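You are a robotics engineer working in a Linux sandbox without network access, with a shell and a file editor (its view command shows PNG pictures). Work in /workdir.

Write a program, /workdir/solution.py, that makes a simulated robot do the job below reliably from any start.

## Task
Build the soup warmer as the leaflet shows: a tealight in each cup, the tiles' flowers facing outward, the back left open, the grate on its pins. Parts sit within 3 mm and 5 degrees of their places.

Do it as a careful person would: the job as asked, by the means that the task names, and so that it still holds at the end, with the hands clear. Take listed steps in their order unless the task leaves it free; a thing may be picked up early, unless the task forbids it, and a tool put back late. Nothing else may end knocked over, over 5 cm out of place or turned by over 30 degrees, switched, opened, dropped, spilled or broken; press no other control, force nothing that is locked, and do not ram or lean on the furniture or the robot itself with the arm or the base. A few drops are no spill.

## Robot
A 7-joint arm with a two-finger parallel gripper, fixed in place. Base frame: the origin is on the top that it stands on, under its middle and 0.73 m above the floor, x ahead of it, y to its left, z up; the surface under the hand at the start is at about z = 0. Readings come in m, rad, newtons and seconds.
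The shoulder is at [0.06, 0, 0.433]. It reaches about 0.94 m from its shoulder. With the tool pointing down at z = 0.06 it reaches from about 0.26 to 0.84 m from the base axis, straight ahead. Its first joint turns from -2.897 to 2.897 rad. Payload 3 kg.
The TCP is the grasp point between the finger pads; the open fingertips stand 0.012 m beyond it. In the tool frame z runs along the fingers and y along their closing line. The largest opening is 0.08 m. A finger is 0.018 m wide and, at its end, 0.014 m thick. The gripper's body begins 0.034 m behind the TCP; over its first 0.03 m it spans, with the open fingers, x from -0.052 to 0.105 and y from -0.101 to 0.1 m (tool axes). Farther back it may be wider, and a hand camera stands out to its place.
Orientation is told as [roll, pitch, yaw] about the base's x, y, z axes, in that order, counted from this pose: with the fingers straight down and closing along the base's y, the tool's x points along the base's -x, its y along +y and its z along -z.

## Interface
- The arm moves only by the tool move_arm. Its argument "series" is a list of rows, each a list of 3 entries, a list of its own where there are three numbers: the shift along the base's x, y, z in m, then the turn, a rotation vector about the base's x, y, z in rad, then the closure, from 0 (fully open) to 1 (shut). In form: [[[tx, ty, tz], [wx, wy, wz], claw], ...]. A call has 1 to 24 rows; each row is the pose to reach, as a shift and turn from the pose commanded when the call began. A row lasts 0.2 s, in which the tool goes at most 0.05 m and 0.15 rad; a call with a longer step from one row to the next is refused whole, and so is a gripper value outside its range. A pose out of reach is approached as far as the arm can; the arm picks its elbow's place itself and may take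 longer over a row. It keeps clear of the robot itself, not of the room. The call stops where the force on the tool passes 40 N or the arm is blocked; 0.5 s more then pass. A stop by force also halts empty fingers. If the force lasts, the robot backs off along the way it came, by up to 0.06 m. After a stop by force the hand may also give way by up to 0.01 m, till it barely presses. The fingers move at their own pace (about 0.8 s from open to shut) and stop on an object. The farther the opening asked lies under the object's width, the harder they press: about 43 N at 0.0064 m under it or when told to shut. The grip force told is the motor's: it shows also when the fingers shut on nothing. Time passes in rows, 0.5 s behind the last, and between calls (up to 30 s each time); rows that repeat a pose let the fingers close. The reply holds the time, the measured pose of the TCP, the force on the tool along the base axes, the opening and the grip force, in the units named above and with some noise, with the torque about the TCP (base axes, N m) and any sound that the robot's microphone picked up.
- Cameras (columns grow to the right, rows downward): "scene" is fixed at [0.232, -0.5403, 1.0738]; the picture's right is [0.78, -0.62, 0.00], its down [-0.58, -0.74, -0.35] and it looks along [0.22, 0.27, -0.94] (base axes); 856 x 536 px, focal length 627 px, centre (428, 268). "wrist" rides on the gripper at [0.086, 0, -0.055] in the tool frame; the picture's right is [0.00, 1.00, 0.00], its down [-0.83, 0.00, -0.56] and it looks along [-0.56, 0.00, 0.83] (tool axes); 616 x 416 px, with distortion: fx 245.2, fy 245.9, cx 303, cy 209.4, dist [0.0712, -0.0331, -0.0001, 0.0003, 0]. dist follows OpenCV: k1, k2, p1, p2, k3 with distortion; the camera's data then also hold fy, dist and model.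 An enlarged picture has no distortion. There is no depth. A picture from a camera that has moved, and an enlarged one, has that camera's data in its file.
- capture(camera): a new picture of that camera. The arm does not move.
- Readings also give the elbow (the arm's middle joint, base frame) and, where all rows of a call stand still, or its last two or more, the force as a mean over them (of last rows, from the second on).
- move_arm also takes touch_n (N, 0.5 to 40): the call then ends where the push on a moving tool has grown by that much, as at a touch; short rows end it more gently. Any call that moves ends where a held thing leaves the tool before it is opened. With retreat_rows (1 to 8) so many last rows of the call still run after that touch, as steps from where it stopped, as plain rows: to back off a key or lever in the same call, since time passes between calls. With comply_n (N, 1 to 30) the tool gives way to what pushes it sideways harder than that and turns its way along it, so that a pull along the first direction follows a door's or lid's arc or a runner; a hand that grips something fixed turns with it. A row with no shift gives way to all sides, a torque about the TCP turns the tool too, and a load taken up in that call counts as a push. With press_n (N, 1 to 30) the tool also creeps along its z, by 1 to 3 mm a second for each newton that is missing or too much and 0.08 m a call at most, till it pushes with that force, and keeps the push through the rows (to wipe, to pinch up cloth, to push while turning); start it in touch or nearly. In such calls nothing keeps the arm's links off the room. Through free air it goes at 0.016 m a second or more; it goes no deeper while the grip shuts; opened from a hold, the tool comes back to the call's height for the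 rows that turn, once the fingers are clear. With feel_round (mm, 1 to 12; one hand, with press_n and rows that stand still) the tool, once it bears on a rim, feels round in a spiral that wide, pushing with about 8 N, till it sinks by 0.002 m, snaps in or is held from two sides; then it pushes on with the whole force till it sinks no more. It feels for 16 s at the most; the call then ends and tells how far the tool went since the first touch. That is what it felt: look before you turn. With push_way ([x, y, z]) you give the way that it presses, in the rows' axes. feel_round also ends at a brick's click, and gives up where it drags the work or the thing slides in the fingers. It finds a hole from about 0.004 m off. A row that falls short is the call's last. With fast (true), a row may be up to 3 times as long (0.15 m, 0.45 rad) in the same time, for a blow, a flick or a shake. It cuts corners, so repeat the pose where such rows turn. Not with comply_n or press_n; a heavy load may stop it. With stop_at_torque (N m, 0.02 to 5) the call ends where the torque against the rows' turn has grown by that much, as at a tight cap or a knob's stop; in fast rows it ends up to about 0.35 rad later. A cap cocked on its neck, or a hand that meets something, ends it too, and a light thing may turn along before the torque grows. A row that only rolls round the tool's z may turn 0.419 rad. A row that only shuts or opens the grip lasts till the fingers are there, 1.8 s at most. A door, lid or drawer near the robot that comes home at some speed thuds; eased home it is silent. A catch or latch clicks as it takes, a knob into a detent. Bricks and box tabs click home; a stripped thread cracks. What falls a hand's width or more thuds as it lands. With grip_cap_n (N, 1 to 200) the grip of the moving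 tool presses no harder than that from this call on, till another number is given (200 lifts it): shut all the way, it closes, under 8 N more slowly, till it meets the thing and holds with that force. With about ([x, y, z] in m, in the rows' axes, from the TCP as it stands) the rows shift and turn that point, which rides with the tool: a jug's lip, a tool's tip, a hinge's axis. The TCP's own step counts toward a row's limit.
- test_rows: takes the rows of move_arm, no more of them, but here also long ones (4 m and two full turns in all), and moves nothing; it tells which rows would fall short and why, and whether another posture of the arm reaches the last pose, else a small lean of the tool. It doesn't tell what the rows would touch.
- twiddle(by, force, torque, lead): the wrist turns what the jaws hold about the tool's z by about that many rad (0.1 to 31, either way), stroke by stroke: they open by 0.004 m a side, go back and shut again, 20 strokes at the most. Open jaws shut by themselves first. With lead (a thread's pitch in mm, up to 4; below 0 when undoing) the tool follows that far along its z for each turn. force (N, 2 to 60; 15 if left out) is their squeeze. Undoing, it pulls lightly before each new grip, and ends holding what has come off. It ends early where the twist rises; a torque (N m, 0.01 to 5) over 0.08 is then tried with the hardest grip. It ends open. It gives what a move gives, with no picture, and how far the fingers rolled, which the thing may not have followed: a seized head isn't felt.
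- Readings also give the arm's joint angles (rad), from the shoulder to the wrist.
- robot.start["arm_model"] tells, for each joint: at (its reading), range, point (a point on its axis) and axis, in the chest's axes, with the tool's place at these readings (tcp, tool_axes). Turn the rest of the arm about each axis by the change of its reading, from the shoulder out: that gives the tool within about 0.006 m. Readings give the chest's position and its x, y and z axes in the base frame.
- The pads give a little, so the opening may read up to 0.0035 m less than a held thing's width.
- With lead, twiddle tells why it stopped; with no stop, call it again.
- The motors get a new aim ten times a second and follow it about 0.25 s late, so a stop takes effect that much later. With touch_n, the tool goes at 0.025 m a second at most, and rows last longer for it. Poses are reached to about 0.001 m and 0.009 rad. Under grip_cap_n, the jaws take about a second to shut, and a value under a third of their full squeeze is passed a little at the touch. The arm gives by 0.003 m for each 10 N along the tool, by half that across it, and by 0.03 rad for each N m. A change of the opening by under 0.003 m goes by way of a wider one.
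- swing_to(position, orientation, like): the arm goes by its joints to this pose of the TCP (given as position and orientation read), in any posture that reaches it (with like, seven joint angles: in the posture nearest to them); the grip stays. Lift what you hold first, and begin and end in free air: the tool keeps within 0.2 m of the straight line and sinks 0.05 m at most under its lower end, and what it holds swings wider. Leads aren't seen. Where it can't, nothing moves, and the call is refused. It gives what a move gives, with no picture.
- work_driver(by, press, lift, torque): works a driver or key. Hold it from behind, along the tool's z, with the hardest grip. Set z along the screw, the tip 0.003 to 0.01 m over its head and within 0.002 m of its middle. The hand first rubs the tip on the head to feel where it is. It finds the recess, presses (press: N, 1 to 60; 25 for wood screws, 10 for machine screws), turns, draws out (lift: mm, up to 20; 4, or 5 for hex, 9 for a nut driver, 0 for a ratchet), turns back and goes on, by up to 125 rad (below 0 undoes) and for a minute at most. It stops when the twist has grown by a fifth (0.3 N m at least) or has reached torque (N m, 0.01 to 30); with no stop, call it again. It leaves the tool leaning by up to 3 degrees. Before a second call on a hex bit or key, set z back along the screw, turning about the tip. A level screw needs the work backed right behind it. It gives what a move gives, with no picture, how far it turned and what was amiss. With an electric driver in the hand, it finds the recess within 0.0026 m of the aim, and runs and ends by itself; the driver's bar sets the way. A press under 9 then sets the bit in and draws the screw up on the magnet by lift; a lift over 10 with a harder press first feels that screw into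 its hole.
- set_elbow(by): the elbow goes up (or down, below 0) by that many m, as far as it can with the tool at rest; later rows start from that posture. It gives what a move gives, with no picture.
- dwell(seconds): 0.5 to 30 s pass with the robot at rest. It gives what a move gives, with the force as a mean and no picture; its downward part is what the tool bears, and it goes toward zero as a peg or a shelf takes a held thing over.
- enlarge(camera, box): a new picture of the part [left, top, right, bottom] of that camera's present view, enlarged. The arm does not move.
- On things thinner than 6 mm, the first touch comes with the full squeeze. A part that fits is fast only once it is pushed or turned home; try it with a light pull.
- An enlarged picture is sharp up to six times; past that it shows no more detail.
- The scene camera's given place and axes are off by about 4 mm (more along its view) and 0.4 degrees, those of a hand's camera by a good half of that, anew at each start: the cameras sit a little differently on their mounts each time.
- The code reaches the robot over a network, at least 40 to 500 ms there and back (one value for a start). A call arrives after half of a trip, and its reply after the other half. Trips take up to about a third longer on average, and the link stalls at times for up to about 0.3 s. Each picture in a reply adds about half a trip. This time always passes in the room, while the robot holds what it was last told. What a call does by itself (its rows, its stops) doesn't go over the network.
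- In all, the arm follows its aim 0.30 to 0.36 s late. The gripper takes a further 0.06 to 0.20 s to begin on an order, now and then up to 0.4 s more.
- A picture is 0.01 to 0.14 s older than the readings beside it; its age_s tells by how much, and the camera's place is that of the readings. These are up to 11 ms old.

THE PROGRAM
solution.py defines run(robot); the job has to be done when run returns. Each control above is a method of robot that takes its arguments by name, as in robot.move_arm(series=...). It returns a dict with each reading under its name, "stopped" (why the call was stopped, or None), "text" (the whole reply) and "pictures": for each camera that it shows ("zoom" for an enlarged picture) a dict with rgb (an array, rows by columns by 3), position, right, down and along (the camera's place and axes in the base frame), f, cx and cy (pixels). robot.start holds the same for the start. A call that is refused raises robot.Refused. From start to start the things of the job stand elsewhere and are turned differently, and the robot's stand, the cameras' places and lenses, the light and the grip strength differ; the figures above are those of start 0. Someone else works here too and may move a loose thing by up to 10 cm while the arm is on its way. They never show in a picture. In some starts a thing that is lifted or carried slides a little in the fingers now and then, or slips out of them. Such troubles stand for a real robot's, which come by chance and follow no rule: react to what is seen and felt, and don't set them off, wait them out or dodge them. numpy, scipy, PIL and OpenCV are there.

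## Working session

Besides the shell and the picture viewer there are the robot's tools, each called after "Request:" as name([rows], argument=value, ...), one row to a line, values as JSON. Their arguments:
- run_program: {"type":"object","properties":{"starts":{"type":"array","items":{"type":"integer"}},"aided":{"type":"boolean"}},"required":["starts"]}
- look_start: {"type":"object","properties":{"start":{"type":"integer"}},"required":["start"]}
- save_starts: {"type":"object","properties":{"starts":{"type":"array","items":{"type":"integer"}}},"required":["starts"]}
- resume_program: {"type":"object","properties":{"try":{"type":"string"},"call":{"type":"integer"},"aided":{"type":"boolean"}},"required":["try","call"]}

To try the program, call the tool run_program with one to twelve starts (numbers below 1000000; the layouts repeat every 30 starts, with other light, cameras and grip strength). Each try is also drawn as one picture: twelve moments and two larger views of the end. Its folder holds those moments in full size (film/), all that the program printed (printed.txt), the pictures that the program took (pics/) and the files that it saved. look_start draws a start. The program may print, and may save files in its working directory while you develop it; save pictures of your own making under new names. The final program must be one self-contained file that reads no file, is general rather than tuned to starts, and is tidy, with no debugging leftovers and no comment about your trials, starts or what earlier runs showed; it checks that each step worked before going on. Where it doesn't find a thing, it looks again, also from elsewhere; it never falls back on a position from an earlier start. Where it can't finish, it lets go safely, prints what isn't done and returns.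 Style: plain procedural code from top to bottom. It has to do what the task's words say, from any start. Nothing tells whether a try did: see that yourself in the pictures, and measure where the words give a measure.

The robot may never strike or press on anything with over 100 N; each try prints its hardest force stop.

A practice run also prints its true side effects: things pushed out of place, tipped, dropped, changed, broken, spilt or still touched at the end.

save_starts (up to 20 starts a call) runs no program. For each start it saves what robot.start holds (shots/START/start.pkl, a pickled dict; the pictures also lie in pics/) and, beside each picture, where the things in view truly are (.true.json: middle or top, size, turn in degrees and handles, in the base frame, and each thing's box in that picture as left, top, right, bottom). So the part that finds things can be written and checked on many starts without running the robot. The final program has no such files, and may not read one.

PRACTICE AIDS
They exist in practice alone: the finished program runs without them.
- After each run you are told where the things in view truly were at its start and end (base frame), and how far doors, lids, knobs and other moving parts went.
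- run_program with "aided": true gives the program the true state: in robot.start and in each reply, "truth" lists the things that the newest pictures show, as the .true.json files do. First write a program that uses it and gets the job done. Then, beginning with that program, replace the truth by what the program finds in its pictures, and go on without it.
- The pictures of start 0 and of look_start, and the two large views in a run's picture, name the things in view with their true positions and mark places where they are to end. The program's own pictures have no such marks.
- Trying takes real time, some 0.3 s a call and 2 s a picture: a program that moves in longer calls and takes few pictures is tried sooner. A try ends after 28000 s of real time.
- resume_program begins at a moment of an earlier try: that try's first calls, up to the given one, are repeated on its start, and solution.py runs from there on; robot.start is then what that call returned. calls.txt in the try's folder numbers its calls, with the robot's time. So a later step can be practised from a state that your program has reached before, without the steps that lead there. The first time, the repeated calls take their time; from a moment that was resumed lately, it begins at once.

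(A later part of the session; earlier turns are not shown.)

```bash
cd /workdir; cat src/3_arm.py src/4_plan.py
```

```text
# ---------------------------------------------------------------- the arm

def learn_arm(start):
    model, chest = start["arm_model"], np.array(start["chest position"])
    hand = frame(chest + model["tcp"])
    hand[:3, :3] = np.array(model["tool_axes"]).T * [-1, 1, -1]
    world["arm"] = dict(at=np.array(model["at"]), range=np.array(model["range"]), hand=hand,
                        axes=np.array(model["axis"]), points=chest + model["point"])


def arm_chain(joints):
    """For rows of joint angles: the hand's poses, and the joints' axes and places."""
    arm = world["arm"]
    pose, axes, points = np.tile(np.eye(4), (len(joints), 1, 1)), [], []
    for angles, axis, point in zip((joints - arm["at"]).T, arm["axes"], arm["points"]):
        axes.append(pose[:, :3, :3] @ axis)
        points.append(pose[:, :3, :3] @ point + pose[:, :3, 3])
        turn = np.tile(np.eye(4), (len(joints), 1, 1))
        turn[:, :3, :3] = Rotation.from_rotvec(np.outer(angles, axis)).as_matrix()
        turn[:, :3, 3] = point - turn[:, :3, :3] @ point
        pose = pose @ turn
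    return pose @ arm["hand"], np.stack(axes, 1), np.stack(points, 1)


def polar(poses):
    """Bearing and distance from the shoulder, and the hand's twist against that bearing."""
    offset = poses[..., :2, 3] - world["arm"]["points"][0, :2]
    bearing = np.arctan2(offset[..., 1], offset[..., 0])
    middle = -world["arm"]["range"][6].mean()
    twist = (heading(poses) - bearing - middle + np.pi) % (2 * np.pi) - np.pi + middle
    return bearing, np.linalg.norm(offset, axis=-1), twist


def solve_joints(poses, seeds):
    """Joint angles near these for hand poses, and how near the arm is to its limits (inf: out of reach)."""
    low, high = world["arm"]["range"].T + np.outer([0.4, -0.03], np.arange(7) == 3)
    joints = seeds
    for count in range(36):
        hands, axes, points = arm_chain(joints)
        turn = Rotation.from_matrix(poses[:, :3, :3] @ hands[:, :3, :3].transpose(0, 2, 1)).as_rotvec()
        miss = np.c_[poses[:, :3, 3] - hands[:, :3, 3], 0.3 * turn]
        slopes = np.dstack([np.cross(axes, hands[:, None, :3, 3] - points), 0.3 * axes])
        drift = 0.1 * (seeds - joints) * [0, 0, 1, 0, 1, 0, 0] * (count < 24)
        rest = miss - (slopes * drift[..., None]).sum(1)
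        damped = slopes.transpose(0, 2, 1) @ slopes + 4e-4 * np.eye(6)
        step = (slopes @ np.linalg.solve(damped, rest[..., None]))[..., 0] + drift
        step /= np.maximum(1, np.abs(step).max(1, keepdims=True) / 0.4)
        joints = np.clip(joints + step, low, high)
    spare = np.minimum(joints - low, high - joints)
    strain = (np.maximum(0.4 - spare, 0) ** 2).sum(1) * 12 + 0.1 * joints[:, 4] ** 2
    reached = (np.linalg.norm(miss, axis=1) < MM) & (spare.min(1) > 0.02)
    return joints, np.where(reached, strain, np.inf)


def cramped(joints):
    """Tells where the arm would fold too tightly if the hand were lifted from these postures."""
    wrist = arm_chain(joints)[2][:, 5] - world["arm"]["points"][0]
    wrist[:, 2] += np.clip(-wrist[:, 2], 0, 0.085)
    return np.linalg.norm(wrist, axis=1) < 0.24


def postures(poses):
    """Joint angles for hand poses, with their strain. Close to the robot the wrist is swung aside."""
    bearing, _, twist = polar(poses)
    seeds = np.tile([0, 0.4, 0, 2.0, 0, 0.7, 0], (len(poses), 1))
    seeds[:, 0], seeds[:, 6] = bearing, -twist
    joints, strain = solve_joints(poses, seeds)
    tight = cramped(joints) | (joints[:, 3] > 2.9)
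    strain += 7 * cramped(joints)
    for side in (1, -1) if tight.any() else ():
        aside = seeds[tight] + [0, 0.2, 0, 0.6, 0, -0.9, 0] + side * np.array([-0.8, 0, 0.9, 0, 1.5, 0, -1.3])
        other, other_strain = solve_joints(poses[tight], aside)
        better = (other_strain + 1 < strain[tight]) & ~cramped(other)
        index = np.flatnonzero(tight)[better]
        joints[index], strain[index] = other[better], other_strain[better] + 1
    return joints, strain


def note(reply):
    """Takes in the readings of a reply."""
    world["hand"] = frame(reply["position"], *reply["orientation"][::-1])
    world.update(gap=reply["finger_gap"], joints=np.array(reply["joint angles"]))
    if world["held"]:
        world["held"]["pose"] = world["hand"] @ world["hold"]
    return reply


def rows_to(poses):
    """The rows that lead through these poses; their turns go on smoothly past half a circle."""
    rows, last = [], np.zeros(3)
    for pose in poses:
        shift, turn = difference(pose, world["hand"])
        last = min(turn, turn - 2 * np.pi * unit(turn), key=lambda option: np.linalg.norm(option - last))
        rows.append([shift.tolist(), last.tolist(), world["claw"]])
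    return rows


def follow(waypoints, stride=42 * MM, settle=2, **options):
    """Moves the hand through poses in short rows. Tells whether it got to the last one."""
    poses, last = [], world["hand"]
    for waypoint in waypoints:
        shift, turn = difference(waypoint, last)
        count = int(max(np.linalg.norm(shift) / stride, np.linalg.norm(turn) / 0.125)) + 1
        for share in np.arange(1, count + 1) / count:
            poses.append(shifted(turned(last, share * turn), *share * shift))
        last = waypoint
    while poses:
        batch, poses = poses[:24 - settle], poses[24 - settle:]
        series = rows_to(batch + batch[-1:] * (0 if poses else settle))
        stopped = note(world["robot"].move_arm(series=series, **options))["stopped"]
        if stopped or apart(world["hand"], batch[-1]) > 5 * MM or askew(world["hand"], batch[-1]) > 0.02 + DEG:
            return False
    return True


def ask_gap(width):
    """Sets the opening of the fingers for the moves to come."""
    world["claw"] = float(np.clip(1 - width / 0.08, 0, 1))


# ---------------------------------------------------------------- keeping clear

def surface_points(solids, spacing):
    points = []
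    for middle, half, is_round in solids:
        counts = np.ceil(2 * half / spacing).astype(int) + 1
        grid = np.stack(np.meshgrid(*[np.linspace(-1, 1, count) for count in counts]), -1).reshape(-1, 3)
        grid = grid[np.abs(grid).max(1) > 0.999]
        if is_round:
            grid[:, :2] /= np.maximum(1, np.linalg.norm(grid[:, :2], axis=1, keepdims=True))
        points.append(middle + half * grid)
    return np.vstack(points)


def height_map(without=None):
    """The height of what stands on the table, but for one part."""
    heights = np.zeros_like(world["ground"])
    bodies = [corners(PLINTH)] + [apply(part["pose"], corners(solid)) for part in world["parts"]
                                  if part is not without for solid in KINDS[part["kind"]]["solids"]]
    for body in sorted(bodies, key=lambda body: body[:, 2].max()):
        paint(heights, cells(body), float(body[:, 2].max()))
    return np.maximum.reduce([heights, world["ground"], world["holders"], world["tall"]])


def headroom(heights, poses, points):
    """For each pose, how far the lowest of these points is above the map."""
    placed = points @ poses[:, :3, :3].transpose(0, 2, 1) + poses[:, None, :3, 3]
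    return (placed[..., 2] - lookup(heights, placed)).min(1)


def crowding(heights, poses, gap):
    """How close the hand comes to things at these poses (inf: it would touch them)."""
    fingers, body = surface_points(finger_solids(gap), 7 * MM), surface_points(HAND, 14 * MM)
    cost = np.zeros(len(poses))
    for margin, penalty in ((2, np.inf), (4, 2.0), (8, 0.6), (16, 0.15)):
        live = np.isfinite(cost)
        close = headroom(cv2.dilate(heights, disc(margin * MM)), poses[live], fingers) < 0.8 * MM
        close |= headroom(cv2.dilate(heights, disc((margin + 4) * MM)), poses[live], body) < (2 + margin / 2) * MM
        cost[live] += np.where(close, penalty, 0)
    return cost


def pose_costs(heights, poses, gap):
    """How awkward these hand poses are for the arm and for what stands around (inf: impossible)."""
    cost = crowding(heights, poses, gap) + 2 * tilt(poses) ** 2
    live = np.isfinite(cost)
    if live.any():
        joints, strain = postures(poses[live])
        elbow, wrist = arm_chain(joints)[2][:, [3, 5]].transpose(1, 0, 2)
        links = np.stack([wrist + (elbow - wrist) * share for share in (0, 0.2, 0.4, 0.6)], 1)
        room = (links[..., 2] - lookup(cv2.dilate(heights, np.ones((55, 55), np.uint8)), links)).min(1)
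        outline = poses[live, :2, :3] @ surface_points(HAND, 60 * MM).T + poses[live, :2, 3:]
        column = np.linalg.norm(outline - world["arm"]["points"][0, :2, None], axis=1).min(1)
        cost[live] += np.where((room > 70 * MM) & (column > 0.1), strain + 7 * (column < 0.125), np.inf)
    return cost


def raised(pose, lift, seed=None):
    """A pose lifted, and moved away from the robot if the arm cannot fold that far; with its posture."""
    outward = frame(yaw=polar(pose)[0])[:3, 0]
    poses = np.array([shifted(pose, *(outward * more * MM + [0, 0, lift])) for more in range(0, 160, 20)])
    joints, strain = postures(poses) if seed is None else solve_joints(poses, np.tile(seed, (len(poses), 1)))
    first = (np.isfinite(strain) & (joints[:, 3] < 2.97)).argmax()
    return poses[first], joints[first]


def route(start, goal):
    """The poses over start and goal between which the arm swings clear of everything, and its postures."""
    load, points = world["held"], surface_points(finger_solids(0.08) + HAND, 20 * MM)
    if load:
        points = np.vstack([points, apply(world["hold"], surface_points(KINDS[load["kind"]]["solids"], 20 * MM))])
    heights = np.maximum(cv2.dilate(height_map(load), disc(24 * MM)), 80 * MM) + (22 if load else 12) * MM
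    lifts = np.maximum(-headroom(heights, np.array([start, goal]), points), 0)
    for _ in range(8):
        tops, ends = zip(raised(start, lifts[0], world["joints"]), raised(goal, lifts[1]))
        joints = np.linspace(*ends, 37)
        lack = np.maximum(-headroom(heights, arm_chain(joints)[0], points), 0)
        if lack.max() < 3 * MM:
            break
        lifts += np.minimum([lack[:26].max(), lack[-26:].max()], 0.08)
    return tops, joints


def swing(pose, joints):
    """Takes the hand to a pose by the joints, into this posture. Tells whether it got there."""
    orientation = Rotation.from_matrix(pose[:3, :3]).as_euler("xyz")
    try:
        note(world["robot"].swing_to(position=pose[:3, 3].tolist(), orientation=orientation.tolist(),
                                     like=joints.tolist()))
    except world["robot"].Refused:
        return False
    return apart(world["hand"], pose) < 5 * MM and askew(world["hand"], pose) < 2 * DEG


def travel(goal):
    """Goes up, across and down to a pose above the table. Tells whether the hand is there."""
    start = world["hand"]
    (first, last), joints = route(start, goal)
    rise, fall = first[2, 3] - start[2, 3], last[2, 3] - goal[2, 3]
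    if rise > 4 * MM:
        follow([shifted(start, z=z * MM) for z in (3, 12, 70) if z * MM < rise] + [first], settle=0)
    bow = polar(np.array([first, last]))[1].max() * (1 - np.cos((joints[-1, 0] - joints[0, 0]) / 2))
    legs = min(1 + int(np.sqrt(bow / 0.15)), 4)
    path = np.concatenate([arm_chain(joints[:-1])[0], [last]])
    for end in range(36 // legs, 37, 36 // legs):
        if not (swing(path[end], joints[end]) or follow(path[end - 36 // legs + 3:end + 1:3])):
            return False
    return fall < 4 * MM or follow([shifted(goal, z=min(fall, 70 * MM)), goal])


# ---------------------------------------------------------------- looking

def look():
    return cover_tall_things(make_view(world["robot"].capture(camera="wrist")["pictures"]["wrist"]))


def look_closely(points):
    """An enlarged picture of the part of the view that holds these points."""
    lens = world["lens"]
    pixels = project(lens, points, world["hand"] @ inv(lens["hand_in_camera"]) @ world["mount"])
    low, high = np.clip(pixels.min(0), 0, lens["size"]), np.clip(pixels.max(0), 0, lens["size"])
    size = lens["size"] * np.clip(((high - low + 24) / lens["size"]).max(), 1 / 6, 0.95)
    corner = np.clip((low + high - size) / 2, 0, lens["size"] - size)
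    area = [int(value) for value in (*corner, *(corner + size))]
    return make_view(world["robot"].enlarge(camera="wrist", box=area)["pictures"]["zoom"])


def viewpoint(target, bearing, slope, distance):
    """The hand's pose that sets the camera a distance from a target, looking down at a slope."""
    sight = frame(yaw=bearing, pitch=slope)[:3, 0]
    hand = frame(yaw=bearing, pitch=slope - 62 * DEG)
    eye = inv(world["lens"]["hand_in_camera"])[:3, 3]
    return shifted(hand, *(target - distance * sight - hand[:3, :3] @ eye))


def look_from(target, bearing, slope, distance, earlier=()):
    """Goes to an easy viewpoint near the one asked for, and away from those of earlier pictures."""
    changes = [(turn, tip, more) for turn in range(-165, 181, 15) for tip in (0, -12, 12) for more in (0, 0.04)]
    poses = np.array([viewpoint(target, bearing + turn * DEG, slope + tip * DEG, distance + more)
                      for turn, tip, more in changes])
    heights = np.maximum(height_map(world["held"]), 90 * MM)
    cost = pose_costs(heights, poses, 0.08) + np.abs(changes) @ [0.03, 0.04, 10]
    cost += 80 * np.maximum(0.33 - polar(poses)[1], 0)
    sights = unit((poses @ inv(world["lens"]["hand_in_camera"]))[:, :3, 3] - target)
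    for view in earlier:
        cost += 8 * (sights @ unit(camera_of(view)[:3, 3] - target) > np.cos(28 * DEG))
    return np.isfinite(cost.min()) and travel(poses[cost.argmin()])


# ---------------------------------------------------------------- choosing grips

# For each kind: its width between the fingers, how deep it enters its seat, how far above its seat
# the fingers may stop it, and how far above its seat it counts as in.
WIDTH = dict(cup=44.4 * MM, tealight=38 * MM, post=20 * MM, tile=4 * MM, grate=8 * MM)
DEPTH = dict(cup=4.5 * MM, tealight=9 * MM, post=11 * MM, tile=54 * MM, grate=8 * MM)
DROP = dict(cup=0, tealight=3.5 * MM, post=0, tile=0, grate=0)
SLACK = dict(cup=2.2 * MM, tealight=5.5 * MM, post=5 * MM, tile=20 * MM, grate=4 * MM)
PLAY = 11 * MM
LEANS = (0, 6, -6, 12, -12, 19, -19, 26, -26)
SLIDING_LEANS = (0, 10, -10, 17, -17, 24, -24, 32, -32, 40, 46, 52, 58)
STEEP = [side * lean for side in (1, -1) for lean in (35, 42, 48, 56, 64, 70, 80, 90)]


def grip_at(height, lean, depth, yaw=0):
    """The hand's pose on a part: the pads meet its axis at a height, this far from their tips."""
    return frame((0, 0, height * MM), yaw * DEG, lean * DEG) @ frame((0, 0, (12 - depth) * MM))


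def grip_above(floor, lean, yaw=0):
    """A grip whose fingertips reach down to a height on the part."""
    return grip_at(floor + 5 * np.cos(lean * DEG) + 9 * abs(np.sin(lean * DEG)), lean, 5, yaw)


def grips(kind):
    """Families of grips on a part: the width they span, a cost for makeshifts, and the hand's poses."""
    if kind in ROUND:
        floor = -2.5 if kind == "cup" else -1
        return [(WIDTH[kind], 0.6 * more, [grip_above(floor + more, lean) for lean in LEANS]) for more in (0, 2.5)]
    if kind == "post":
        usual = [grip_at(15, lean, 6) for lean in LEANS] + [grip_at(12, lean, 2) for lean in STEEP]
        along = [grip_at(height, lean, 2) for height in (22, 0, -14) for lean in STEEP if abs(lean) > 60]
        wide = LEANS + (33, -33, 39, -39, 45, -45)
        return [(20 * MM, 0, usual), (20 * MM, 1.2, along + [grip_at(24, lean, 5) for lean in LEANS]),
                (28 * MM, 5, [grip_at(17, lean, 4, 45) for lean in wide]),
                (73 * MM, 2, [frame(roll=side * 90 * DEG) @ grip_above(-7.5, lean) for lean in wide for side in (1, -1)])]
    if kind == "tile":
        edge = [(4 * MM, cost, [frame((along * MM, 0, 0)) @ grip_above(floor, lean, yaw)
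                                for along in places for lean in LEANS for yaw in (0, 180)])
                for floor, places, cost in ((4, [0], 0), (16, [0], 2), (14, [-25, 25], 4))]
        across = [(50 * MM, cost, [frame(roll=face * 90 * DEG) @ grip_above(floor, lean, yaw)
                                   for face in (1, -1) for yaw in (0, 180) for lean in (-4, -12, -20)])
                  for floor, cost in ((-5, 0), (-1, 1))]
        return edge + across
    return [(8 * MM, cost, [grip_above(floor, lean, 90) for lean in LEANS]) for floor, cost in ((-5, 0), (-2.5, 1))]


def hand_options(part, poses, holds, gap, lift=0.0):
    """Hand poses (by grip and part pose) with their costs."""
    hands = shifted(np.array(poses)[None] @ np.array(holds)[:, None], z=lift)
    return hands, pose_costs(height_map(part), hands.reshape(-1, 4, 4), gap).reshape(hands.shape[:2])


def plan_moves(part, targets):
    """Ways to take a part to one of the targets: their cost, the grip and the hand's last pose."""
    kind, plans = part["kind"], []
    ends = [pose for target in targets for pose in alike(kind, target)]
    for width, makeshift, holds in grips(kind):
        picks, pick_costs = hand_options(part, alike(kind, part["pose"]), holds, width + PLAY)
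        usable = np.isfinite(pick_costs).any(1)
        if not usable.any():
            continue
        picks, pick_costs, holds = picks[usable], pick_costs[usable], np.array(holds)[usable]
        pick_costs += makeshift + part["failures"] * (2 + world["chance"].random(pick_costs.shape))
        places, place_costs = hand_options(part, ends, holds, width + PLAY, DROP[kind])
        twists = np.abs(polar(picks)[2][:, :, None] - polar(places)[2][:, None])
        costs = pick_costs[:, :, None] + place_costs[:, None] + 0.04 * twists
        grip, pick, place = best = np.unravel_index(costs.argmin(), costs.shape)
        if np.isfinite(costs[best]):
            plans.append(dict(cost=costs[best], part=part, grip=inv(part["pose"]) @ picks[grip, pick],
                              width=width, place=places[grip, place]))
    return plans


def plan_building(part):
    """Ways to take a part straight to a free seat."""
    return plan_moves(part, seats(part["kind"]).values())


def free_spots(part):
    """Poses in which a part can be set down on the open table, to be gripped anew."""
    free = (height_map(part) == 0) & (MAP_POINTS[..., 0] > 0.18)
    room = cv2.distanceTransform(free.astype(np.uint8), cv2.DIST_L2, 5) * CELL
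    offset = MAP_POINTS - world["arm"]["points"][0, :2]
    score = np.minimum(room, 0.13) - 0.25 * np.abs(np.linalg.norm(offset, axis=2) - 0.5)
    score -= 0.03 * np.linalg.norm(MAP_POINTS - part["pose"][:2, 3], axis=2)
    spot = np.unravel_index(score.argmax(), score.shape)
    turns = {"post": [(0, 0), (0, -90), (35, -90), (-35, -90)],
             "tile": [(0, 0), (180, 0)] + [(yaw, 90) for yaw in range(15, 360, 30)],
             "grate": [(0, 0), (90, 0)]}.get(part["kind"], [(0, 0)])
    poses = [frame(yaw=np.arctan2(*offset[spot][::-1]) + yaw * DEG, pitch=pitch * DEG) for yaw, pitch in turns]
    return [shifted(pose, *MAP_POINTS[spot], height_under(part["kind"], pose)) for pose in poses]


def plan_stopovers(part):
    """Ways to set a part down on the open table, rated also by how it can go on from there."""
    plans, before = [], dict(part)
    for spot in free_spots(part):
        ways = plan_moves(part, [spot])
        part.update(pose=spot, failures=0)
        onward = min([plan["cost"] for plan in plan_building(part)] + [30]) if ways else None
        part.update(before)
        if ways and (onward < 30 or apart(part["pose"], spot) > 0.05):
            plans += [dict(plan, cost=2 + plan["cost"] + onward, spots=[spot]) for plan in ways]
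    return plans


def grip_costs(part, poses):
    """For each of these poses of a part, the cost of the easiest grip on it."""
    ends = [end for pose in poses for end in alike(part["kind"], pose)]
    costs = [makeshift + hand_options(part, ends, holds, width + PLAY)[1].min(0)
             for width, makeshift, holds in grips(part["kind"])]
    return np.min(costs, axis=0).reshape(len(poses), -1).min(1)


def slide_shifts(part, heights):
    """The ways along which a part can be slid, and how much room it has at their ends."""
    kind, pose = part["kind"], part["pose"]
    half = height_under(kind, pose)
    free = (heights < max(pose[2, 3] - half, 5 * MM * (kind == "tile")) + 4 * MM).astype(np.uint8)
    room = cv2.distanceTransform(free, cv2.DIST_L2, 5) * CELL
    body = apply(pose, 0.9 * surface_points(KINDS[kind]["solids"], 6 * MM))
    shifts = np.vstack([length * MM * ring(24) for length in (13, 25, 45, 70)])
    paths = shifts[:, None] * np.linspace(0.1, 1, 10)[:, None]
    level = np.ptp(lookup(world["ground"], pose[:3, 3] + paths), axis=1) == 0
    shifts = shifts[level & (half < 15 * MM) & (lookup(room, body + paths[:, :, None]).min((1, 2)) > 0)]
    if kind == "tile":
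        # Lengthwise a tile also comes off whatever it leans on.
        shifts = np.vstack([shifts, np.outer([120, -120, 80, -80], unit(pose[:3, 0] * [1, 1, 0])) * MM])
    return shifts, lookup(room, body + shifts[:, None]).min(1)


def plan_slides(part):
    """Ways to slide a low part under the closed fingertips to where it is easier to grip."""
    pose, heights, plans = part["pose"], height_map(part), []
    shifts, room = slide_shifts(part, heights)
    top = pose[:3, 3] + [0, 0, min(height_under(part["kind"], pose), 11 * MM)]
    hands = np.array([frame(top, yaw * DEG, lean * DEG) @ frame((-9 * MM * np.sign(lean), 0, 12 * MM))
                      for yaw in range(0, 360, 10) for lean in SLIDING_LEANS])
    starts = pose_costs(heights, hands, 0) + part["failures"] * world["chance"].random(len(hands))
    hands, starts = hands[np.isfinite(starts)], starts[np.isfinite(starts)]
    if not len(shifts) or not len(hands):
        return plans
    ends = np.array([shifted(pose, *shift) for shift in shifts])
    onward = grip_costs(part, ends)
    worthwhile = (onward + 4 <= grip_costs(part, [pose])) | (part["failures"] % 3 == 2)
    onward = np.minimum(onward, 40) + 10 * np.abs(polar(ends)[1] - 0.5) - 30 * np.minimum(room, 0.06) + 50 * (room == 0)
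    for way in [way for way in np.argsort(onward) if worthwhile[way]][:10]:
        costs = (starts + pose_costs(heights, shifted(hands, *shifts[way]), 0)) / 2
        hand = hands[costs.argmin()]
        plans.append(dict(cost=costs.min() + onward[way], part=part, grip=inv(pose) @ hand, slide=shifts[way],
                          place=shifted(hand, *shifts[way])))
    return [plan for plan in plans if np.isfinite(plan["cost"])]
```

```bash
cd /workdir; cat src/5_job.py; cat dev/drop.py dev/brief.sh dev/build.sh
```

```text
# ---------------------------------------------------------------- finding things

SURVEY = [(1.5, 0.3, 0.45), (0.75, 0.3, 0.45), (0, 0.3, 0.45), (-0.8, 0.3, 0.4),
          (-0.6, 0.54, 0.2), (0, 0.54, 0.2), (0.6, 0.54, 0.2)]
LOOSE = ("grate", "post", "cup", "tile", "tealight")


def survey():
    """Pictures of the whole table from high up; each round takes them from other places."""
    shift, twist = [(0, 0), (-0.3, 0.9), (-0.15, -0.9)][world["surveys"] % 3]
    world["surveys"] += 1
    views = []
    for bearing, radius, pitch in SURVEY:
        place = world["arm"]["points"][0] + radius * frame(yaw=bearing + shift)[:3, 0]
        travel(frame((*place[:2], 0.42), bearing + shift + twist, 0.3 if twist else pitch))
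        views.append(make_view(world["robot"].capture(camera="wrist")["pictures"]["wrist"]))
    return views


def look_around(place, bearing, slope=55 * DEG, distance=0.24):
    """Pictures of a place on the table from two sides."""
    target, views = np.array([place[0], place[1], 25 * MM]), []
    for turn in (-35, 35):
        if look_from(target, bearing + turn * DEG, slope, distance, views):
            views.append(look())
    return views


def move_base(pose):
    for part in world["parts"]:
        if part["slot"] is not None:
            part["pose"] = pose @ inv(base()["pose"]) @ part["pose"]
    base()["pose"] = pose


def calibrate(overviews):
    """Measures the base from several sides, and with it how the camera sits on the hand."""
    views, middle = [], base()["pose"][:3, 3] + [0, 0, 11 * MM]
    for turn, slope, distance in ((0, 55, 0.26), (-80, 65, 0.2), (90, 75, 0.22), (170, 55, 0.24)):
        if look_from(middle, polar(base()["pose"])[0] + turn * DEG, slope * DEG, distance, views):
            views.append(look_closely(apply(base()["pose"], extent("base"))))
    if len(views) < 2:
        return False
    pose, sigma = base()["pose"], [0.01, 0.01, 0.02 * MM, 2e-4, 2e-4, 0.1] + [5 * MM] * 3 + [0.01] * 3
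    for reach in (8 * MM, 2 * MM):
        pose, share = fit(base(), views + overviews, pose, sigma, reach)
    move_base(label_in_front(base(), views, pose))
    return share > 0.75


def check_base(view):
    """Keeps track of the base, and looks for it if it is not in its place. Tells whether it was."""
    pose, share = fit(base(), [view], base()["pose"], [MM, MM, 0.02 * MM, 2e-4, 2e-4, 0.01], 3 * MM)
    in_place, merit = share > 0.6, np.inf
    if not in_place:
        near = base()["pose"][:3, 3]
        pose, merit = locate(base(), look_around(near, polar(frame(near))[0], 68 * DEG, 0.33), near, 0.12)
    if merit > FOUND:
        move_base(pose)
    return in_place


def measure(part, views):
    """Refines the pose of a resting part. Tells whether it is still there."""
    pose, merit = fit_resting(part, views, part["pose"])
    if merit < 1.6:
        other, other_merit = locate(part, views, part["pose"][:2, 3], 25 * MM)
        if other_merit > merit + 0.2:
            pose, merit = other, other_merit
    if merit > FOUND:
        part["pose"] = pose
    return merit > FOUND


def find_missing(views):
    """Looks for missing parts in these pictures, then closely where one was last seen or may lie."""
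    doubts = {kind: discover(kind, views) for kind in LOOSE}
    for kind in LOOSE:
        places = [(part["pose"][:2, 3], None) for part in world["lost"] if part["kind"] == kind]
        if kind == "tile":
            places += [(tile["pose"][:2, 3], heading(tile["pose"]) + 90 * DEG) for tile in loose(kind)[:2]]
        for place, bearing in (places + [(place, None) for place in doubts[kind]])[:4]:
            if missing(kind):
                closer = look_around(place, polar(frame((*place, 0)))[0] if bearing is None else bearing)
                for part in loose(kind):
                    if np.linalg.norm(part["pose"][:2, 3] - place) < 0.1 and len(closer) > 1:
                        measure(part, closer)
                discover(kind, closer)
    world["lost"] = []


def get_bearings():
    """Maps the table, calibrates the camera and finds the parts. Tells whether the base was found."""
    while world["surveys"] < 3:
        views = survey()
        world.update(parts=[], tall=np.zeros_like(world["tall"]), mount=np.eye(4))
        learn_wood(views)
        map_mats(views)
        discover("base", views)
        map_tall_things(views)
        if parts_of("base") and calibrate(views):
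            map_mats(views)
            map_holders(views)
            map_tall_things(views)
            find_missing([cover_tall_things(view) for view in views])
            return True
    return False


def take_stock(view):
    """Strikes off the loose parts whose places a picture shows bare, and adds those it shows anew."""
    for kind in ("grate", "post", *ROUND):
        for part in loose(kind):
            if colour_share(part, [view], part["pose"], ["wood", "blue"]) > 0.7:
                lose(part)
        discover(kind, [view])


# ---------------------------------------------------------------- picking and placing

def choose(kind):
    """The next part of a kind, and how to take it. Fallen ones go first, while most seats are free."""
    upright = [min(map(tilt, alike(kind, part["pose"]))) < 20 * DEG and apart(part["pose"], base()["pose"]) > 0.11 for part in loose(kind)]
    fallen = [part for part, stands in zip(loose(kind), upright) if not stands]
    others = [part for part, stands in zip(loose(kind), upright) if stands]
    for parts in (fallen, others):
        plans = [plan for part in parts for plan in plan_building(part)]
        if all(plan["cost"] > 7 for plan in plans):
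            plans += [plan for part in parts for plan in plan_stopovers(part)]
        if all(plan["cost"] > 14 for plan in plans):
            plans = [plan for part in parts for plan in plan_slides(part)] or plans
        if plans:
            return min(plans, key=lambda plan: plan["cost"])
    return None


def holding():
    return world["gap"] > 0.8 * WIDTH[world["held"]["kind"]] - MM


def lower_to(pose, stride, force, settle=0):
    """Lines the hand up over a pose and lowers it until it touches. Gives the height that is left."""
    follow([shifted(pose, z=world["hand"][2, 3] - pose[2, 3]), pose], stride, settle, touch_n=force)
    return world["hand"][2, 3] - pose[2, 3]


def sight(plan, gap):
    """Looks at a part from above and again from close by. Tells whether it can be taken as planned."""
    part, kind = plan["part"], plan["part"]["kind"]
    planned, views = part["pose"], []
    ask_gap(max(gap, 30 * MM))
    for clearance in (80 * MM, 24 * MM):
        hover = part["pose"] @ plan["grip"]
        hover[2, 3] = planned[2, 3] + height_under(kind, planned) + clearance
        if not (follow([hover], touch_n=6) if views else travel(hover)):
            part["failures"] += 1
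            return False
        views.append(look_closely(apply(part["pose"], extent(kind, 6 * MM))) if views else look())
        if len(views) == 1:
            take_stock(views[0])
        if not any(other is part for other in world["parts"]):
            return False
        if not measure(part, views):
            lose(part)
            return False
        if apart(part["pose"], planned) > 8 * MM or askew(part["pose"], planned) > 10 * DEG:
            return False
        if not np.isfinite(crowding(height_map(part), (part["pose"] @ plan["grip"])[None], gap)[0]):
            return False
        ask_gap(gap)
    return not take_seat(part)


def pick_up(plan):
    """Goes to a part and grips it. Tells whether the fingers hold it."""
    part = plan["part"]
    if not sight(plan, plan["width"] + PLAY):
        return False
    part["failures"] += 1
    if lower_to(part["pose"] @ plan["grip"], 4 * MM, 6, settle=1) > 2.5 * MM:
        follow([shifted(world["hand"], z=40 * MM)])
        lose(part)
        return False
    hold = inv(plan["grip"])
    hold[[0, 2], 3] = (inv(world["hand"]) @ part["pose"])[[0, 2], 3]
    ask_gap(0)
    follow([world["hand"]])
    world.update(held=part, hold=hold)
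    if not holding() or world["gap"] > plan["width"] + 2 * MM:
        let_go()
        lose(part)
    return world["held"] is not None


def slide(plan):
    """Presses the closed fingertips lightly on a part and draws it to where it can be gripped."""
    part = plan["part"]
    if sight(plan, 0):
        lower_to(shifted(part["pose"] @ plan["grip"], z=-12 * MM), 2 * MM, 3)
        start = world["hand"]
        arrived = follow([shifted(start, *plan["slide"])], 4 * MM, press_n=5, push_way=[0, 0, -1])
        part["failures"] = 0 if arrived else part["failures"] + 1
        part["pose"] = shifted(part["pose"], *(world["hand"] - start)[:2, 3])
        follow([shifted(world["hand"], z=z * MM) for z in (5, 80)])
        lose(part)


def let_go():
    """Opens the fingers and lifts them clear."""
    ask_gap(max(world["gap"], WIDTH[world["held"]["kind"]]) + PLAY)
    world["held"] = None
    for _ in range(2):
        if follow([shifted(world["hand"], z=z * MM) for z in (0, 0, 0, 5, 15, 30, 70)], 25 * MM):
            break


def measure_hold():
    """Measures how the part sits in the fingers, where it may have slid. Tells whether it was seen."""
    part = world["held"]
    around = apply(part["pose"], extent(part["kind"], 4 * MM))
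    view = look_closely(np.vstack([around, around - [0, 0, 14 * MM]]))
    hand, sigma = view["hand"], [1.5 * MM, 0.3 * MM, 1.5 * MM, 0.4 * DEG, 2 * DEG, 0.4 * DEG]
    down = unit(hand[2, :3] * [-1, 0, -1])
    best, best_share = fit(part, [view], hand @ world["hold"], sigma, 2.5 * MM, hand)
    for turn in (0, -8, 8, -18, 18):
        for slide in (0, 4, 8, 12, 16, 21, -4, -9) if best_share < 0.8 else ():
            start = hand @ frame(down * slide * MM, pitch=turn * DEG) @ world["hold"]
            pose, share = fit(part, [view], start, sigma, 2.5 * MM, hand)
            if share > best_share + 0.02:
                best, best_share = pose, share
    if best_share > 0.5:
        world["hold"], part["pose"] = inv(hand) @ best, best
    return best_share > 0.5


def best_place(targets):
    """For the part as it is held: the easiest of its poses on these targets, or None."""
    part = world["held"]
    ends = [pose for target in targets for pose in alike(part["kind"], target)]
    hands, costs = hand_options(part, ends, [inv(world["hold"])], world["gap"] + PLAY, DROP[part["kind"]] + MM)
    costs = costs[0] + [30 * np.linalg.norm((hand - world["hand"])[:2, 3]) + 4 * askew(hand, world["hand"])
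                        for hand in hands[0]]
    return ends[costs.argmin()] if np.isfinite(costs.min()) else None


def insert(target):
    """Lowers the held part into its seat, feeling for the way if it catches. Tells whether it is in."""
    kind = world["held"]["kind"]
    depth, slack = DEPTH[kind], SLACK[kind]
    planned = target @ inv(world["hold"])
    ready = shifted(planned, z=depth + (12 if kind == "tile" else 4) * MM)
    if lower_to(ready, 5 * MM, 6, settle=2) > 2 * MM or not holding() or not measure_hold():
        return False
    place = target @ inv(world["hold"])
    if apart(place, planned) > 2.5 * MM:
        return False
    beyond = max(2 * MM, slack / 4)
    if lower_to(shifted(place, z=-beyond), 2 * MM, 12) - beyond > slack and holding():
        note(world["robot"].move_arm(series=rows_to([world["hand"]] * 12), press_n=12, feel_round=3,
                                     push_way=[0, 0, -1]))
    return holding() and world["hand"][2, 3] - place[2, 3] < slack


def check_seat(part, seat):
    """Looks whether a part that was let go sits in its place; if not, it counts as loose again."""
    view = look_closely(apply(seat, extent(part["kind"], 8 * MM)))
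    part["pose"], share = fit(part, [view], seat, [MM, MM, MM, 2 * DEG, 2 * DEG, 2 * DEG], 3 * MM)
    if share < 0.65 or not take_seat(part):
        part["pose"] = seat
        if measure(part, look_around(seat[:3, 3], polar(seat)[0], 60 * DEG, 0.22)):
            take_seat(part)
        else:
            lose(part)


def put_in(plan):
    """Carries the held part to its seat, lines it up by sight, lowers it and lets it go."""
    part, kind = plan["part"], plan["part"]["kind"]
    rise = DEPTH[kind] + 40 * MM
    above = shifted(plan["place"], z=rise)
    for _ in range(6):
        if apart(above, world["hand"]) > 2 * MM or askew(above, world["hand"]) > 2 * DEG:
            travel(above)
        if not holding():
            return
        in_place = check_base(look())
        target = best_place(seats(kind).values()) if holding() and measure_hold() else None
        if target is None:
            return
        above = shifted(target @ inv(world["hold"]), z=rise)
        if in_place and np.linalg.norm((above - world["hand"])[:2, 3]) < 10 * MM and askew(above, world["hand"]) < 8 * DEG:
            if insert(target):
                let_go()
                return check_seat(part, target)
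            follow([shifted(world["hand"], z=above[2, 3] - world["hand"][2, 3])], 15 * MM)


def set_down(spots):
    """Sets the held part down on the open table, squarely as it is seen in the fingers."""
    part = world["held"]
    for _ in range(3):
        target, hold = best_place(spots), world["hold"]
        target = shifted(part["pose"], *(spots[0] - part["pose"])[:3, 3]) if target is None else target
        travel(shifted(target @ inv(hold), z=30 * MM))
        if not holding():
            return
        if not measure_hold() or apart(hold, world["hold"]) < 6 * MM and askew(hold, world["hold"]) < 6 * DEG:
            break
    lower_to(shifted(target @ inv(world["hold"]), z=-15 * MM), 2 * MM, 4)
    if holding():
        let_go()
        part["pose"][2, 3], part["failures"] = height_under(part["kind"], part["pose"]), 0


def build():
    """Puts in one part after the other, as long as there is one to be found and a way to take it."""
    for _ in range(48):
        kind = next((kind for kind in SLOTS if seats(kind)), None)
        if kind is None:
            return
        if world["lost"]:
            find_missing([])
            continue
        unseen = any(missing(kind) for kind in LOOSE) and world["surveys"] < 2
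        plan = None if unseen else choose(kind)
        if plan is None:
            if world["surveys"] >= 4:
                return
            find_missing([cover_tall_things(view) for view in survey()])
        elif "slide" in plan:
            slide(plan)
        elif pick_up(plan):
            if "spots" not in plan:
                put_in(plan)
            if world["held"] and holding():
                set_down(plan.get("spots") or free_spots(plan["part"]))
            if world["held"]:
                lose(world["held"])
                let_go()


def run(robot):
    empty = np.zeros(MAP_POINTS.shape[:2], np.float32)
    world.update(robot=robot, parts=[], lost=[], held=None, hold=None, claw=0.0, mount=np.eye(4), surveys=0,
                 chance=np.random.default_rng(0),
                 ground=empty, holders=empty, tall=empty + 0.3)
    note(robot.start)
    learn_arm(robot.start)
    learn_lens(robot.start["pictures"]["wrist"])
    if not get_bearings():
        print("Nothing is done: the base was not found.")
        return
    build()
    follow([shifted(world["hand"], z=0.1)])
    for kind in SLOTS:
        if seats(kind):
            print(f"Not done: {len(seats(kind))} of {len(SLOTS[kind])} {kind}s are not in place.")

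# ---- practice only: open the fingers on the way, to get tumbled parts to recover
TODO = dict(DROPS)
for _k in SKIP: SLOTS[_k] = []
_put_in = put_in
def put_in(plan):
    kind = plan["part"]["kind"]
    if TODO.get(kind, 0) > 0 and plan["part"]["failures"] <= 1 and tilt(plan["part"]["pose"]) < 0.3 and not plan["part"].get("dropped") and len(seats(kind)) not in DBG.setdefault("did", {}).setdefault(kind, []):
        DBG["did"][kind].append(len(seats(kind)))
        TODO[kind] -= 1
        rng = np.random.default_rng(int(DBG["t"] * 100))
        (first, last), joints = route(world["hand"], shifted(plan["place"], z=DEPTH[kind] + 40 * MM))
        share = rng.uniform(-0.35, 0.6)
        follow([shifted(world["hand"], z=(first[2, 3] - world["hand"][2, 3]) * min(1, 1 + 1.5 * share))], settle=0)
        if share > 0:
            k = int(share * 36); swing(arm_chain(joints[k:k + 1])[0][0], joints[k])
        ask_gap(world["gap"] + 5 * MM)
        way = frame(yaw=rng.uniform(0, 6.3))[:3, 0] * rng.uniform(0.01, 0.07)
        follow([shifted(world["hand"], *way * s) for s in (0.3, 0.7, 1)])
        ask_gap(0); follow([world["hand"]])
        log("DROPPED", kind, "%.2f" % share, fmt(world["hand"]))
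        if not holding(): return
    return _put_in(plan)
#!/bin/bash
# brief log: dev/brief.sh RUN [from] [to] [width]
grep -v -E '^ *[0-9]+ +(TEST|fit#[0-9]+ [a-z]+ (0\.[7-9][0-9]|1\.00) |lower f6 left -?[01]\.|lower f12 left [0-3]\.|SEAT [a-z]+ [0-3]|PICK_UP True|SIGHT|HOLD#[0-9]+ [a-z]+ True (0\.[89]|1\.00)|parts 13)' runs/$1*/log.txt | awk -v a=${2:-0} -v b=${3:-9999} '$1>=a && $1<=b' | sed -E 's/ t[0-9]+ \[.*\]$//; s/ T \[[^]]*\]//; s/ +/ /g' | cut -c1-${4:-200}
#!/bin/bash
# dev/build.sh [final]
cd /workdir
cat src/*.py > solution.py
[ "$1" = final ] || cat dev/dbg.py $2 >> solution.py
python3 -m py_compile solution.py && wc -l solution.py; rm -rf __pycache__
```

```bash
cd /workdir; ls runs | tail -14; grep -n "PLAN\|DROPPED" runs/018_start92/log.txt | cut -c1-200 | tail -30
```

```text
016_start60
016_start64
016_start66
016_start74
016_start76
016_start78
017_start62
017_start63
017_start65
017_start69
018_start92
018_start93
018_start95
018_start99
12: 34 DROPPED cup 0.31 (395.0 -189.0 118.8 y-31.6 t5.7)
48: 85 DROPPED tealight 0.26 (556.6 -217.7 124.1 y-102.9 t4.8)
```

```bash
cd /workdir; cat dev/dbg.py; cat dev/lib.py
```

```text
# ================================================================ debug wrappers (dev builds only)
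import pickle, time, traceback
np.set_printoptions(precision=2, suppress=True, linewidth=220)
DBG = dict(log=[], truth=[], n=0, depth=0, fits=[], t=0, tr={}, pics={})
def log(*a):
    DBG["log"].append("%3d %s%s" % (DBG["n"], " " * DBG["depth"], " ".join(str(x) for x in a)))
def fmt(p): return "(%.1f %.1f %.1f y%.1f t%.1f)" % (*(p[:3, 3] * 1000), heading(p) / DEG, tilt(p) / DEG)
def fmt6(a, b):
    d = inv(b) @ a
    return "[%.2f %.2f %.2f | %.1f %.1f %.1f]" % (*(d[:3, 3] * 1000), *(Rotation.from_matrix(d[:3, :3]).as_rotvec() / DEG))
def vs_truth(kind, pose):
    ts = [t for t in DBG["truth"] if kind in t["name"]]
    if not ts: return ""
    t = min(ts, key=lambda t: np.linalg.norm(t["centre"] - pose[:3, 3]))
    per = 360 if kind == "base" else 360 / KINDS[kind]["alike"]
    return "E(%.1f %.1f %.1f y%.0f t%d)" % (*((pose[:3, 3] - t["centre"]) * 1000), 0 if per == 15 else (heading(pose) / DEG - t["yaw"] + per / 2) % per - per / 2, t["tilt"])
class Spy:
    def __init__(self, robot): self.r = robot; self.start = robot.start; self.Refused = robot.Refused
    def __getattr__(self, name):
        f = getattr(self.r, name)
        def call(**k):
            DBG["n"] += 1
            try: r = f(**k)
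            except Exception as e:
                log("REFUSED", name, str(k)[:200], str(e)[:200]); raise
            if r.get("truth"):
                DBG["truth"] = r["truth"]
            if name in ("capture", "enlarge"):
                DBG["pic"] = DBG["n"]; DBG["tr"][DBG["n"]] = r.get("truth")
            if name == "test_rows" and "would fall short" in r: log("TEST", str(r["would fall short"])[:160])
            if name in ("move_arm", "swing_to"):
                opts = {a: b for a, b in k.items() if a not in ("series", "like", "position", "orientation")}
                DBG.setdefault("moves", []).append((DBG["n"], k, {a: b for a, b in r.items() if a not in ("pictures", "truth")}))
                if r["stopped"] or "sound" in r["text"] or "short" in r["text"] or "heard" in r["text"] or "press_n" in k or np.linalg.norm(r["force"]) > 6:
                    extra = [l for l in r["text"].split("\n") if l.split(":")[0] not in ("t", "position", "orientation", "force", "torque", "finger_gap", "grip_force", "joint angles", "elbow", "chest position", "chest axes", "joints allow a turn about the tool's z of")]
                    log("MOVE", opts, "z%.1f" % (r["position"][2] * 1000), "F", r["force"], "T", r["torque"], "gap", r["finger_gap"], " / ".join(extra).replace("the force on the tool changed by as much as was asked", "touch").split("; the commanded")[0][:260])
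                if name == "swing_to" and np.abs(np.array(r["joint angles"]) - k["like"]).max() > 0.5: log("POSTURE", np.array(r["joint angles"]), np.array(k["like"]))
                DBG["q"] = r["joint angles"]; DBG["t"] = r["t"]
            return r
        return call
def wrap(name, before=None, after=None):
    f = globals()[name]
    def g(*a, **k):
        s = before(*a, **k) if before else None
        DBG["depth"] += 1
        try: r = f(*a, **k)
        finally: DBG["depth"] -= 1
        if after: after(r, s, *a, **k)
        return r
    globals()[name] = g
def _view(r, s, picture):
    r["n"] = DBG["pic"]; r["held"] = world["held"] and (world["held"]["kind"], world["held"]["pose"])
    DBG["pics"][DBG["pic"]] = dict({k: v for k, v in picture.items() if k != "rgb"}, gap=world["gap"], held=r["held"])
wrap("make_view", after=_view)
def _fit(r, s, part, views, pose, sigma, reach=3 * MM, pivot=None):
    if DBG.get("quiet") == "hold": return
    DBG["fits"].append(dict(kind=part["kind"], views=[v["n"] for v in views], pose=pose, sigma=sigma, reach=reach, pivot=pivot, out=r, mount=s, n=DBG["n"],
                            others=[(p["kind"], p["pose"]) for p in world["parts"] if p is not part]))
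    if not DBG.get("quiet"):
        log("fit#%d" % (len(DBG["fits"]) - 1), part["kind"], "%.2f" % r[1], fmt6(r[0], pose), vs_truth(part["kind"], r[0]))
wrap("fit", lambda *a, **k: world["mount"], _fit)
def _disc0(kind, views):
    DBG["quiet"] = True
    DBG.setdefault("states", []).append(("discover", DBG["n"], kind, [v["n"] for v in views], pickle.loads(pickle.dumps(world["parts"]))))
    return list(world["parts"])
def _disc(r, s, kind, views):
    DBG["quiet"] = False
    new = [p for p in world["parts"] if not any(p is o for o in s)]
    if len(views) < 7 and (new or r): log("DISCOVER", kind, [v["n"] for v in views], [fmt(p["pose"]) + vs_truth(kind, p["pose"]) for p in new], "doubts", np.round(r, 2).tolist())
wrap("discover", _disc0, _disc)
def _hold0():
    DBG["quiet"] = "hold"; DBG["best"] = 0
    return world["hold"]
def _hold(r, s):
    DBG["quiet"] = False
    part = world["held"]
    DBG["fits"].append(dict(kind=part["kind"], views=[DBG["pic"]], pose=world["hand"] @ s, pivot=world["hand"], out=(part["pose"], DBG["best"]), mount=world["mount"], n=DBG["n"],
                            others=[(p["kind"], p["pose"]) for p in world["parts"] if p is not part]))
    d = world["hold"] @ inv(s)
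    log("HOLD#%d" % (len(DBG["fits"]) - 1), part["kind"], r, "%.2f" % DBG["best"], (world["hold"] - s)[:3, 3] * 1000, Rotation.from_matrix(d[:3, :3]).as_rotvec() / DEG, vs_truth(part["kind"], part["pose"]))
wrap("measure_hold", _hold0, _hold)
wrap("fit", after=lambda r, s, *a, **k: DBG.update(best=max(DBG.get("best", 0), r[1])))
def _bear(r, s):
    log("mount", fmt6(world["mount"], np.eye(4)))
    DBG["truth"] = list({tuple(t["centre"]): t for n in sorted(DBG["tr"]) for t in DBG["tr"][n] or []}.values())
    log("parts", len(world["parts"]), " ".join(p["kind"][:2] + vs_truth(p["kind"], p["pose"]) for p in world["parts"]))
    DBG["world0"] = pickle.loads(pickle.dumps({k: v for k, v in world.items() if k != "robot"}))
wrap("get_bearings", after=_bear)
def _choose(r, s, kind):
    DBG.setdefault("states", []).append(("choose", DBG["n"], kind, world["hand"], pickle.loads(pickle.dumps(world["parts"]))))
    log("CHOOSE", kind, r and "cost %.1f part %s hand %s -> %s %s" % (r["cost"], fmt(r["part"]["pose"]), fmt(r["part"]["pose"] @ r["grip"]), fmt(r["place"]), "SPOT" * ("spots" in r) + "SLIDE" * ("slide" in r)), "t%d" % DBG["t"], np.array(DBG["q"]))
wrap("choose", after=_choose)
for _name in ("sight", "pick_up", "insert"):
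    wrap(_name, after=lambda r, s, *a, _name=_name: (not r or _name == "pick_up") and log(_name.upper(), r, "gap %.1f" % (world["gap"] * 1000)))
wrap("check_seat", after=lambda r, s, part, seat: log("SEAT", part["kind"], part["slot"]))
wrap("lose", lambda part: log("LOSE", part["kind"], fmt(part["pose"])))
wrap("set_down", lambda *a: log("SET_DOWN"))
wrap("survey", lambda *a: log("SURVEY", *a))
wrap("look_around", lambda place, *a: log("LOOK_AROUND", np.array(place) * 1000))
wrap("travel", after=lambda r, s, goal: r or log("TRAVEL failed", fmt(goal), fmt(world["hand"])))
wrap("look_from", after=lambda r, s, *a: r or log("LOOK_FROM failed"))
wrap("lower_to", after=lambda r, s, pose, stride, force, **k: log("lower f%d" % force, "left %.1f" % (r * 1000), "off", (world["hand"] - pose)[:2, 3] * 1000, "%.1f" % (askew(world["hand"], pose) / DEG)))
_run = run
def run(robot):
    t0 = time.process_time()
    try:
        spy = Spy(robot)
        if "arm_model" not in robot.start or "wrist" not in robot.start.get("pictures", {}):
            spy.start = dict(robot.dwell(seconds=0.5), arm_model=robot.start.get("arm_model") or ARM_MODEL, pictures=robot.capture(camera="wrist")["pictures"])
        _run(spy)
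    except Exception:
        log(traceback.format_exc()); print(traceback.format_exc()[-500:])
    log("END cpu %.0f t %.0f" % (time.process_time() - t0, DBG["t"]))
    open("log.txt", "w").write("\n".join(DBG["log"]) + "\n")
    pickle.dump({k: DBG.get(k) for k in ("fits", "pics", "tr", "world0", "states", "moves")}, open("dbg.pkl", "wb"))
ARM_MODEL = {'at': [0.44576, 0.12723, 0.00227, 2.37557, -0.00052, 0.63879, 0.44855], 'range': [[-2.86234, 2.86234], [-1.72788, 1.72788], [-2.86234, 2.86234], [0.10472, 3.03687], [-2.86234, 2.86234], [-0.57596, 3.12414], [-3.64774, 2.07694]], 'point': [[0.06, 0.0, 0.0], [0.06, 0.0, 0.0], [0.0962, 0.0173, 0.3135], [0.17, 0.0528, 0.303], [0.4359, 0.1807, 0.0439], [0.4359, 0.1807, 0.0439], [0.5152, 0.2189, -0.0631]], 'axis': [[0.0, 0.0, 1.0], [-0.4312, 0.9023, 0.0], [0.1146, 0.0547, 0.9919], [-0.4333, 0.9013, 0.0003], [0.5372, 0.2585, -0.8029], [-0.4337, 0.9011, 0.0], [0.0, -0.0001, -1.0]], 'slides': [False, False, False, False, False, False, False], 'tcp': [0.5152, 0.2189, -0.1631], 'tool_axes': [[-1.0, 0.0, 0.0], [0.0, 1.0, -0.0001], [0.0, -0.0001, -1.0]]}
import pickle,glob,sys,time,json,os
for f in sorted(glob.glob('/workdir/src/*.py')): exec(compile(open(f).read(),f,'exec'))
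np.set_printoptions(precision=1,suppress=True,linewidth=200)
def load_survey(n):
    d=glob.glob(f'/workdir/runs/00[78]_start{n}')[0]
    D=pickle.load(open(d+'/D.pkl','rb'))
    T=list({tuple(x['centre']):x for _,_,t in D for x in t}.values())
    world.clear(); world.update(mount=np.eye(4),gap=0.08,held=None,hold=None,parts=[],lost=[],tall=np.zeros(MAP_POINTS.shape[:2],np.float32))
    views=[]; st=pickle.load(open(f'/workdir/shots/{n}/start.pkl','rb')); note(st); learn_arm(st); learn_lens(st['pictures']['wrist'])
    for c,(p,R),_ in D:
        H=np.eye(4); H[:3,:3]=R@np.diag([-1,1,-1]); H[:3,3]=p; world['hand']=H; views.append(make_view(c)); views[-1]['rgb']=rgb_of(views[-1])
    return views,T
def rgb_of(v): return (np.clip(cv2.cvtColor(v['lab'],cv2.COLOR_Lab2RGB),0,1)*255).astype(np.uint8)
COL=dict(wood=(90,70,40),blue=(0,0,255),slate=(0,200,200),white=(255,255,255),black=(0,120,0),copper=(255,80,0),gold=(255,255,0),pink=(255,0,255))
def classes(v):
    im=np.zeros(v['lab'].shape,np.uint8)
    for k,c in COL.items(): im[shows(v,k)]=c
    return im
def save(ims,cols,name='/workdir/v/a.png',scale=1):
    ims=[cv2.resize(i,None,fx=scale,fy=scale,interpolation=cv2.INTER_AREA if scale<1 else cv2.INTER_CUBIC) for i in ims]
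    h=max(i.shape[0] for i in ims); w=max(i.shape[1] for i in ims)
    M=np.zeros((-(-len(ims)//cols)*h,cols*w,3),np.uint8)
    for k,i in enumerate(ims): M[k//cols*h:k//cols*h+i.shape[0],k%cols*w:k%cols*w+i.shape[1]]=i
    cv2.imwrite(name,M[...,::-1])
def truth_pose(t):
    return frame(t['centre'],yaw=t['yaw']*DEG)
def draw_part(im,part,pose,v,col=(0,255,0),sc=1):
    pts,tan,o=visible_edges(part,pose,v)
    if len(pts):
        for u,oo in zip(project(v,apply(pose,pts)),o):
            cv2.circle(im,tuple(np.round((u+.5)*sc*16-8).astype(int)),10,col if oo else (255,0,255),-1,cv2.LINE_AA,4)
def crop(v,part,poses,r=0.06,size=300):
    c=project(v,poses[0][:3,3]); h=r*pixels_per_metre(v,poses[0][:3,3]); sc=size/(2*h)
    M=np.array([[sc,0,size/2-sc*c[0]],[0,sc,size/2-sc*c[1]]]); im=cv2.warpAffine(rgb_of(v),M,(size,size),flags=cv2.INTER_CUBIC)
    for pose,col in zip(poses,[(0,255,0),(255,0,0),(0,0,255)]):
        pts,tan,o=visible_edges(part,pose,v)
        if len(pts):
            for u,oo in zip(project(v,apply(pose,pts)),o):
                cv2.circle(im,tuple(np.round(((u-c)*sc+size/2)*16).astype(int)),16 if oo else 6,col,-1,cv2.LINE_AA,4)
    return im
import copy
def load_run(name):
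    global RUN,D
    RUN=glob.glob(f'/workdir/runs/{name}*')[0]; D=pickle.load(open(RUN+'/dbg.pkl','rb'))
    world.clear(); world.update(copy.deepcopy(D['world0'])); return D
def get_view(n,tall=False):
    f=sorted([g for g in glob.glob(f'{RUN}/pics/*.png') if '/000_' not in g],key=lambda g:int(g.split('/')[-1].split('_')[0]))[sorted(D['pics']).index(n)]; meta=D['pics'][n]
    world['gap']=meta['gap']; keep=world['held']
    world['held']=meta['held'] and dict(kind=meta['held'][0],pose=meta['held'][1])
    v=make_view(dict(meta,rgb=cv2.imread(f)[...,::-1].copy())); world['held']=keep; v['n']=n
    return cover_tall_things(v) if tall else v
def get_fit(k):
    F=D['fits'][k]; world['mount']=F['mount']; world['parts']=[dict(kind=a,pose=b,slot=None) for a,b in F['others']]
    return dict(kind=F['kind'],pose=F['pose'],slot=None),[get_view(n) for n in F['views']],F
def overlay(v,part,poses):
    im=rgb_of(v).copy()
    for p,c in zip(poses,[(0,255,0),(255,0,0),(0,0,255)]): draw_part(im,part,p,v,c)
    return im
def truth_of(n,kind,near):
    ts=[t for t in D['tr'][n] or [] if kind in t['name']]
    return min(ts,key=lambda t:np.linalg.norm(t['centre']-near[:3,3])) if ts else None
def recalibrate():
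    V=[get_view(n) for n in sorted(D['pics'])[:11]]; pose=base()['pose']; keep=world['parts']; world['parts']=[]; world['mount']=np.eye(4)
    for reach in (8*MM,2*MM): pose,s=fit(dict(kind='base'),V,pose,[0.01, 0.01, 0.02 * MM, 2e-4, 2e-4, 0.1] + [5 * MM] * 3 + [0.01] * 3,reach)
    world['parts']=keep; base()['pose']=pose
```

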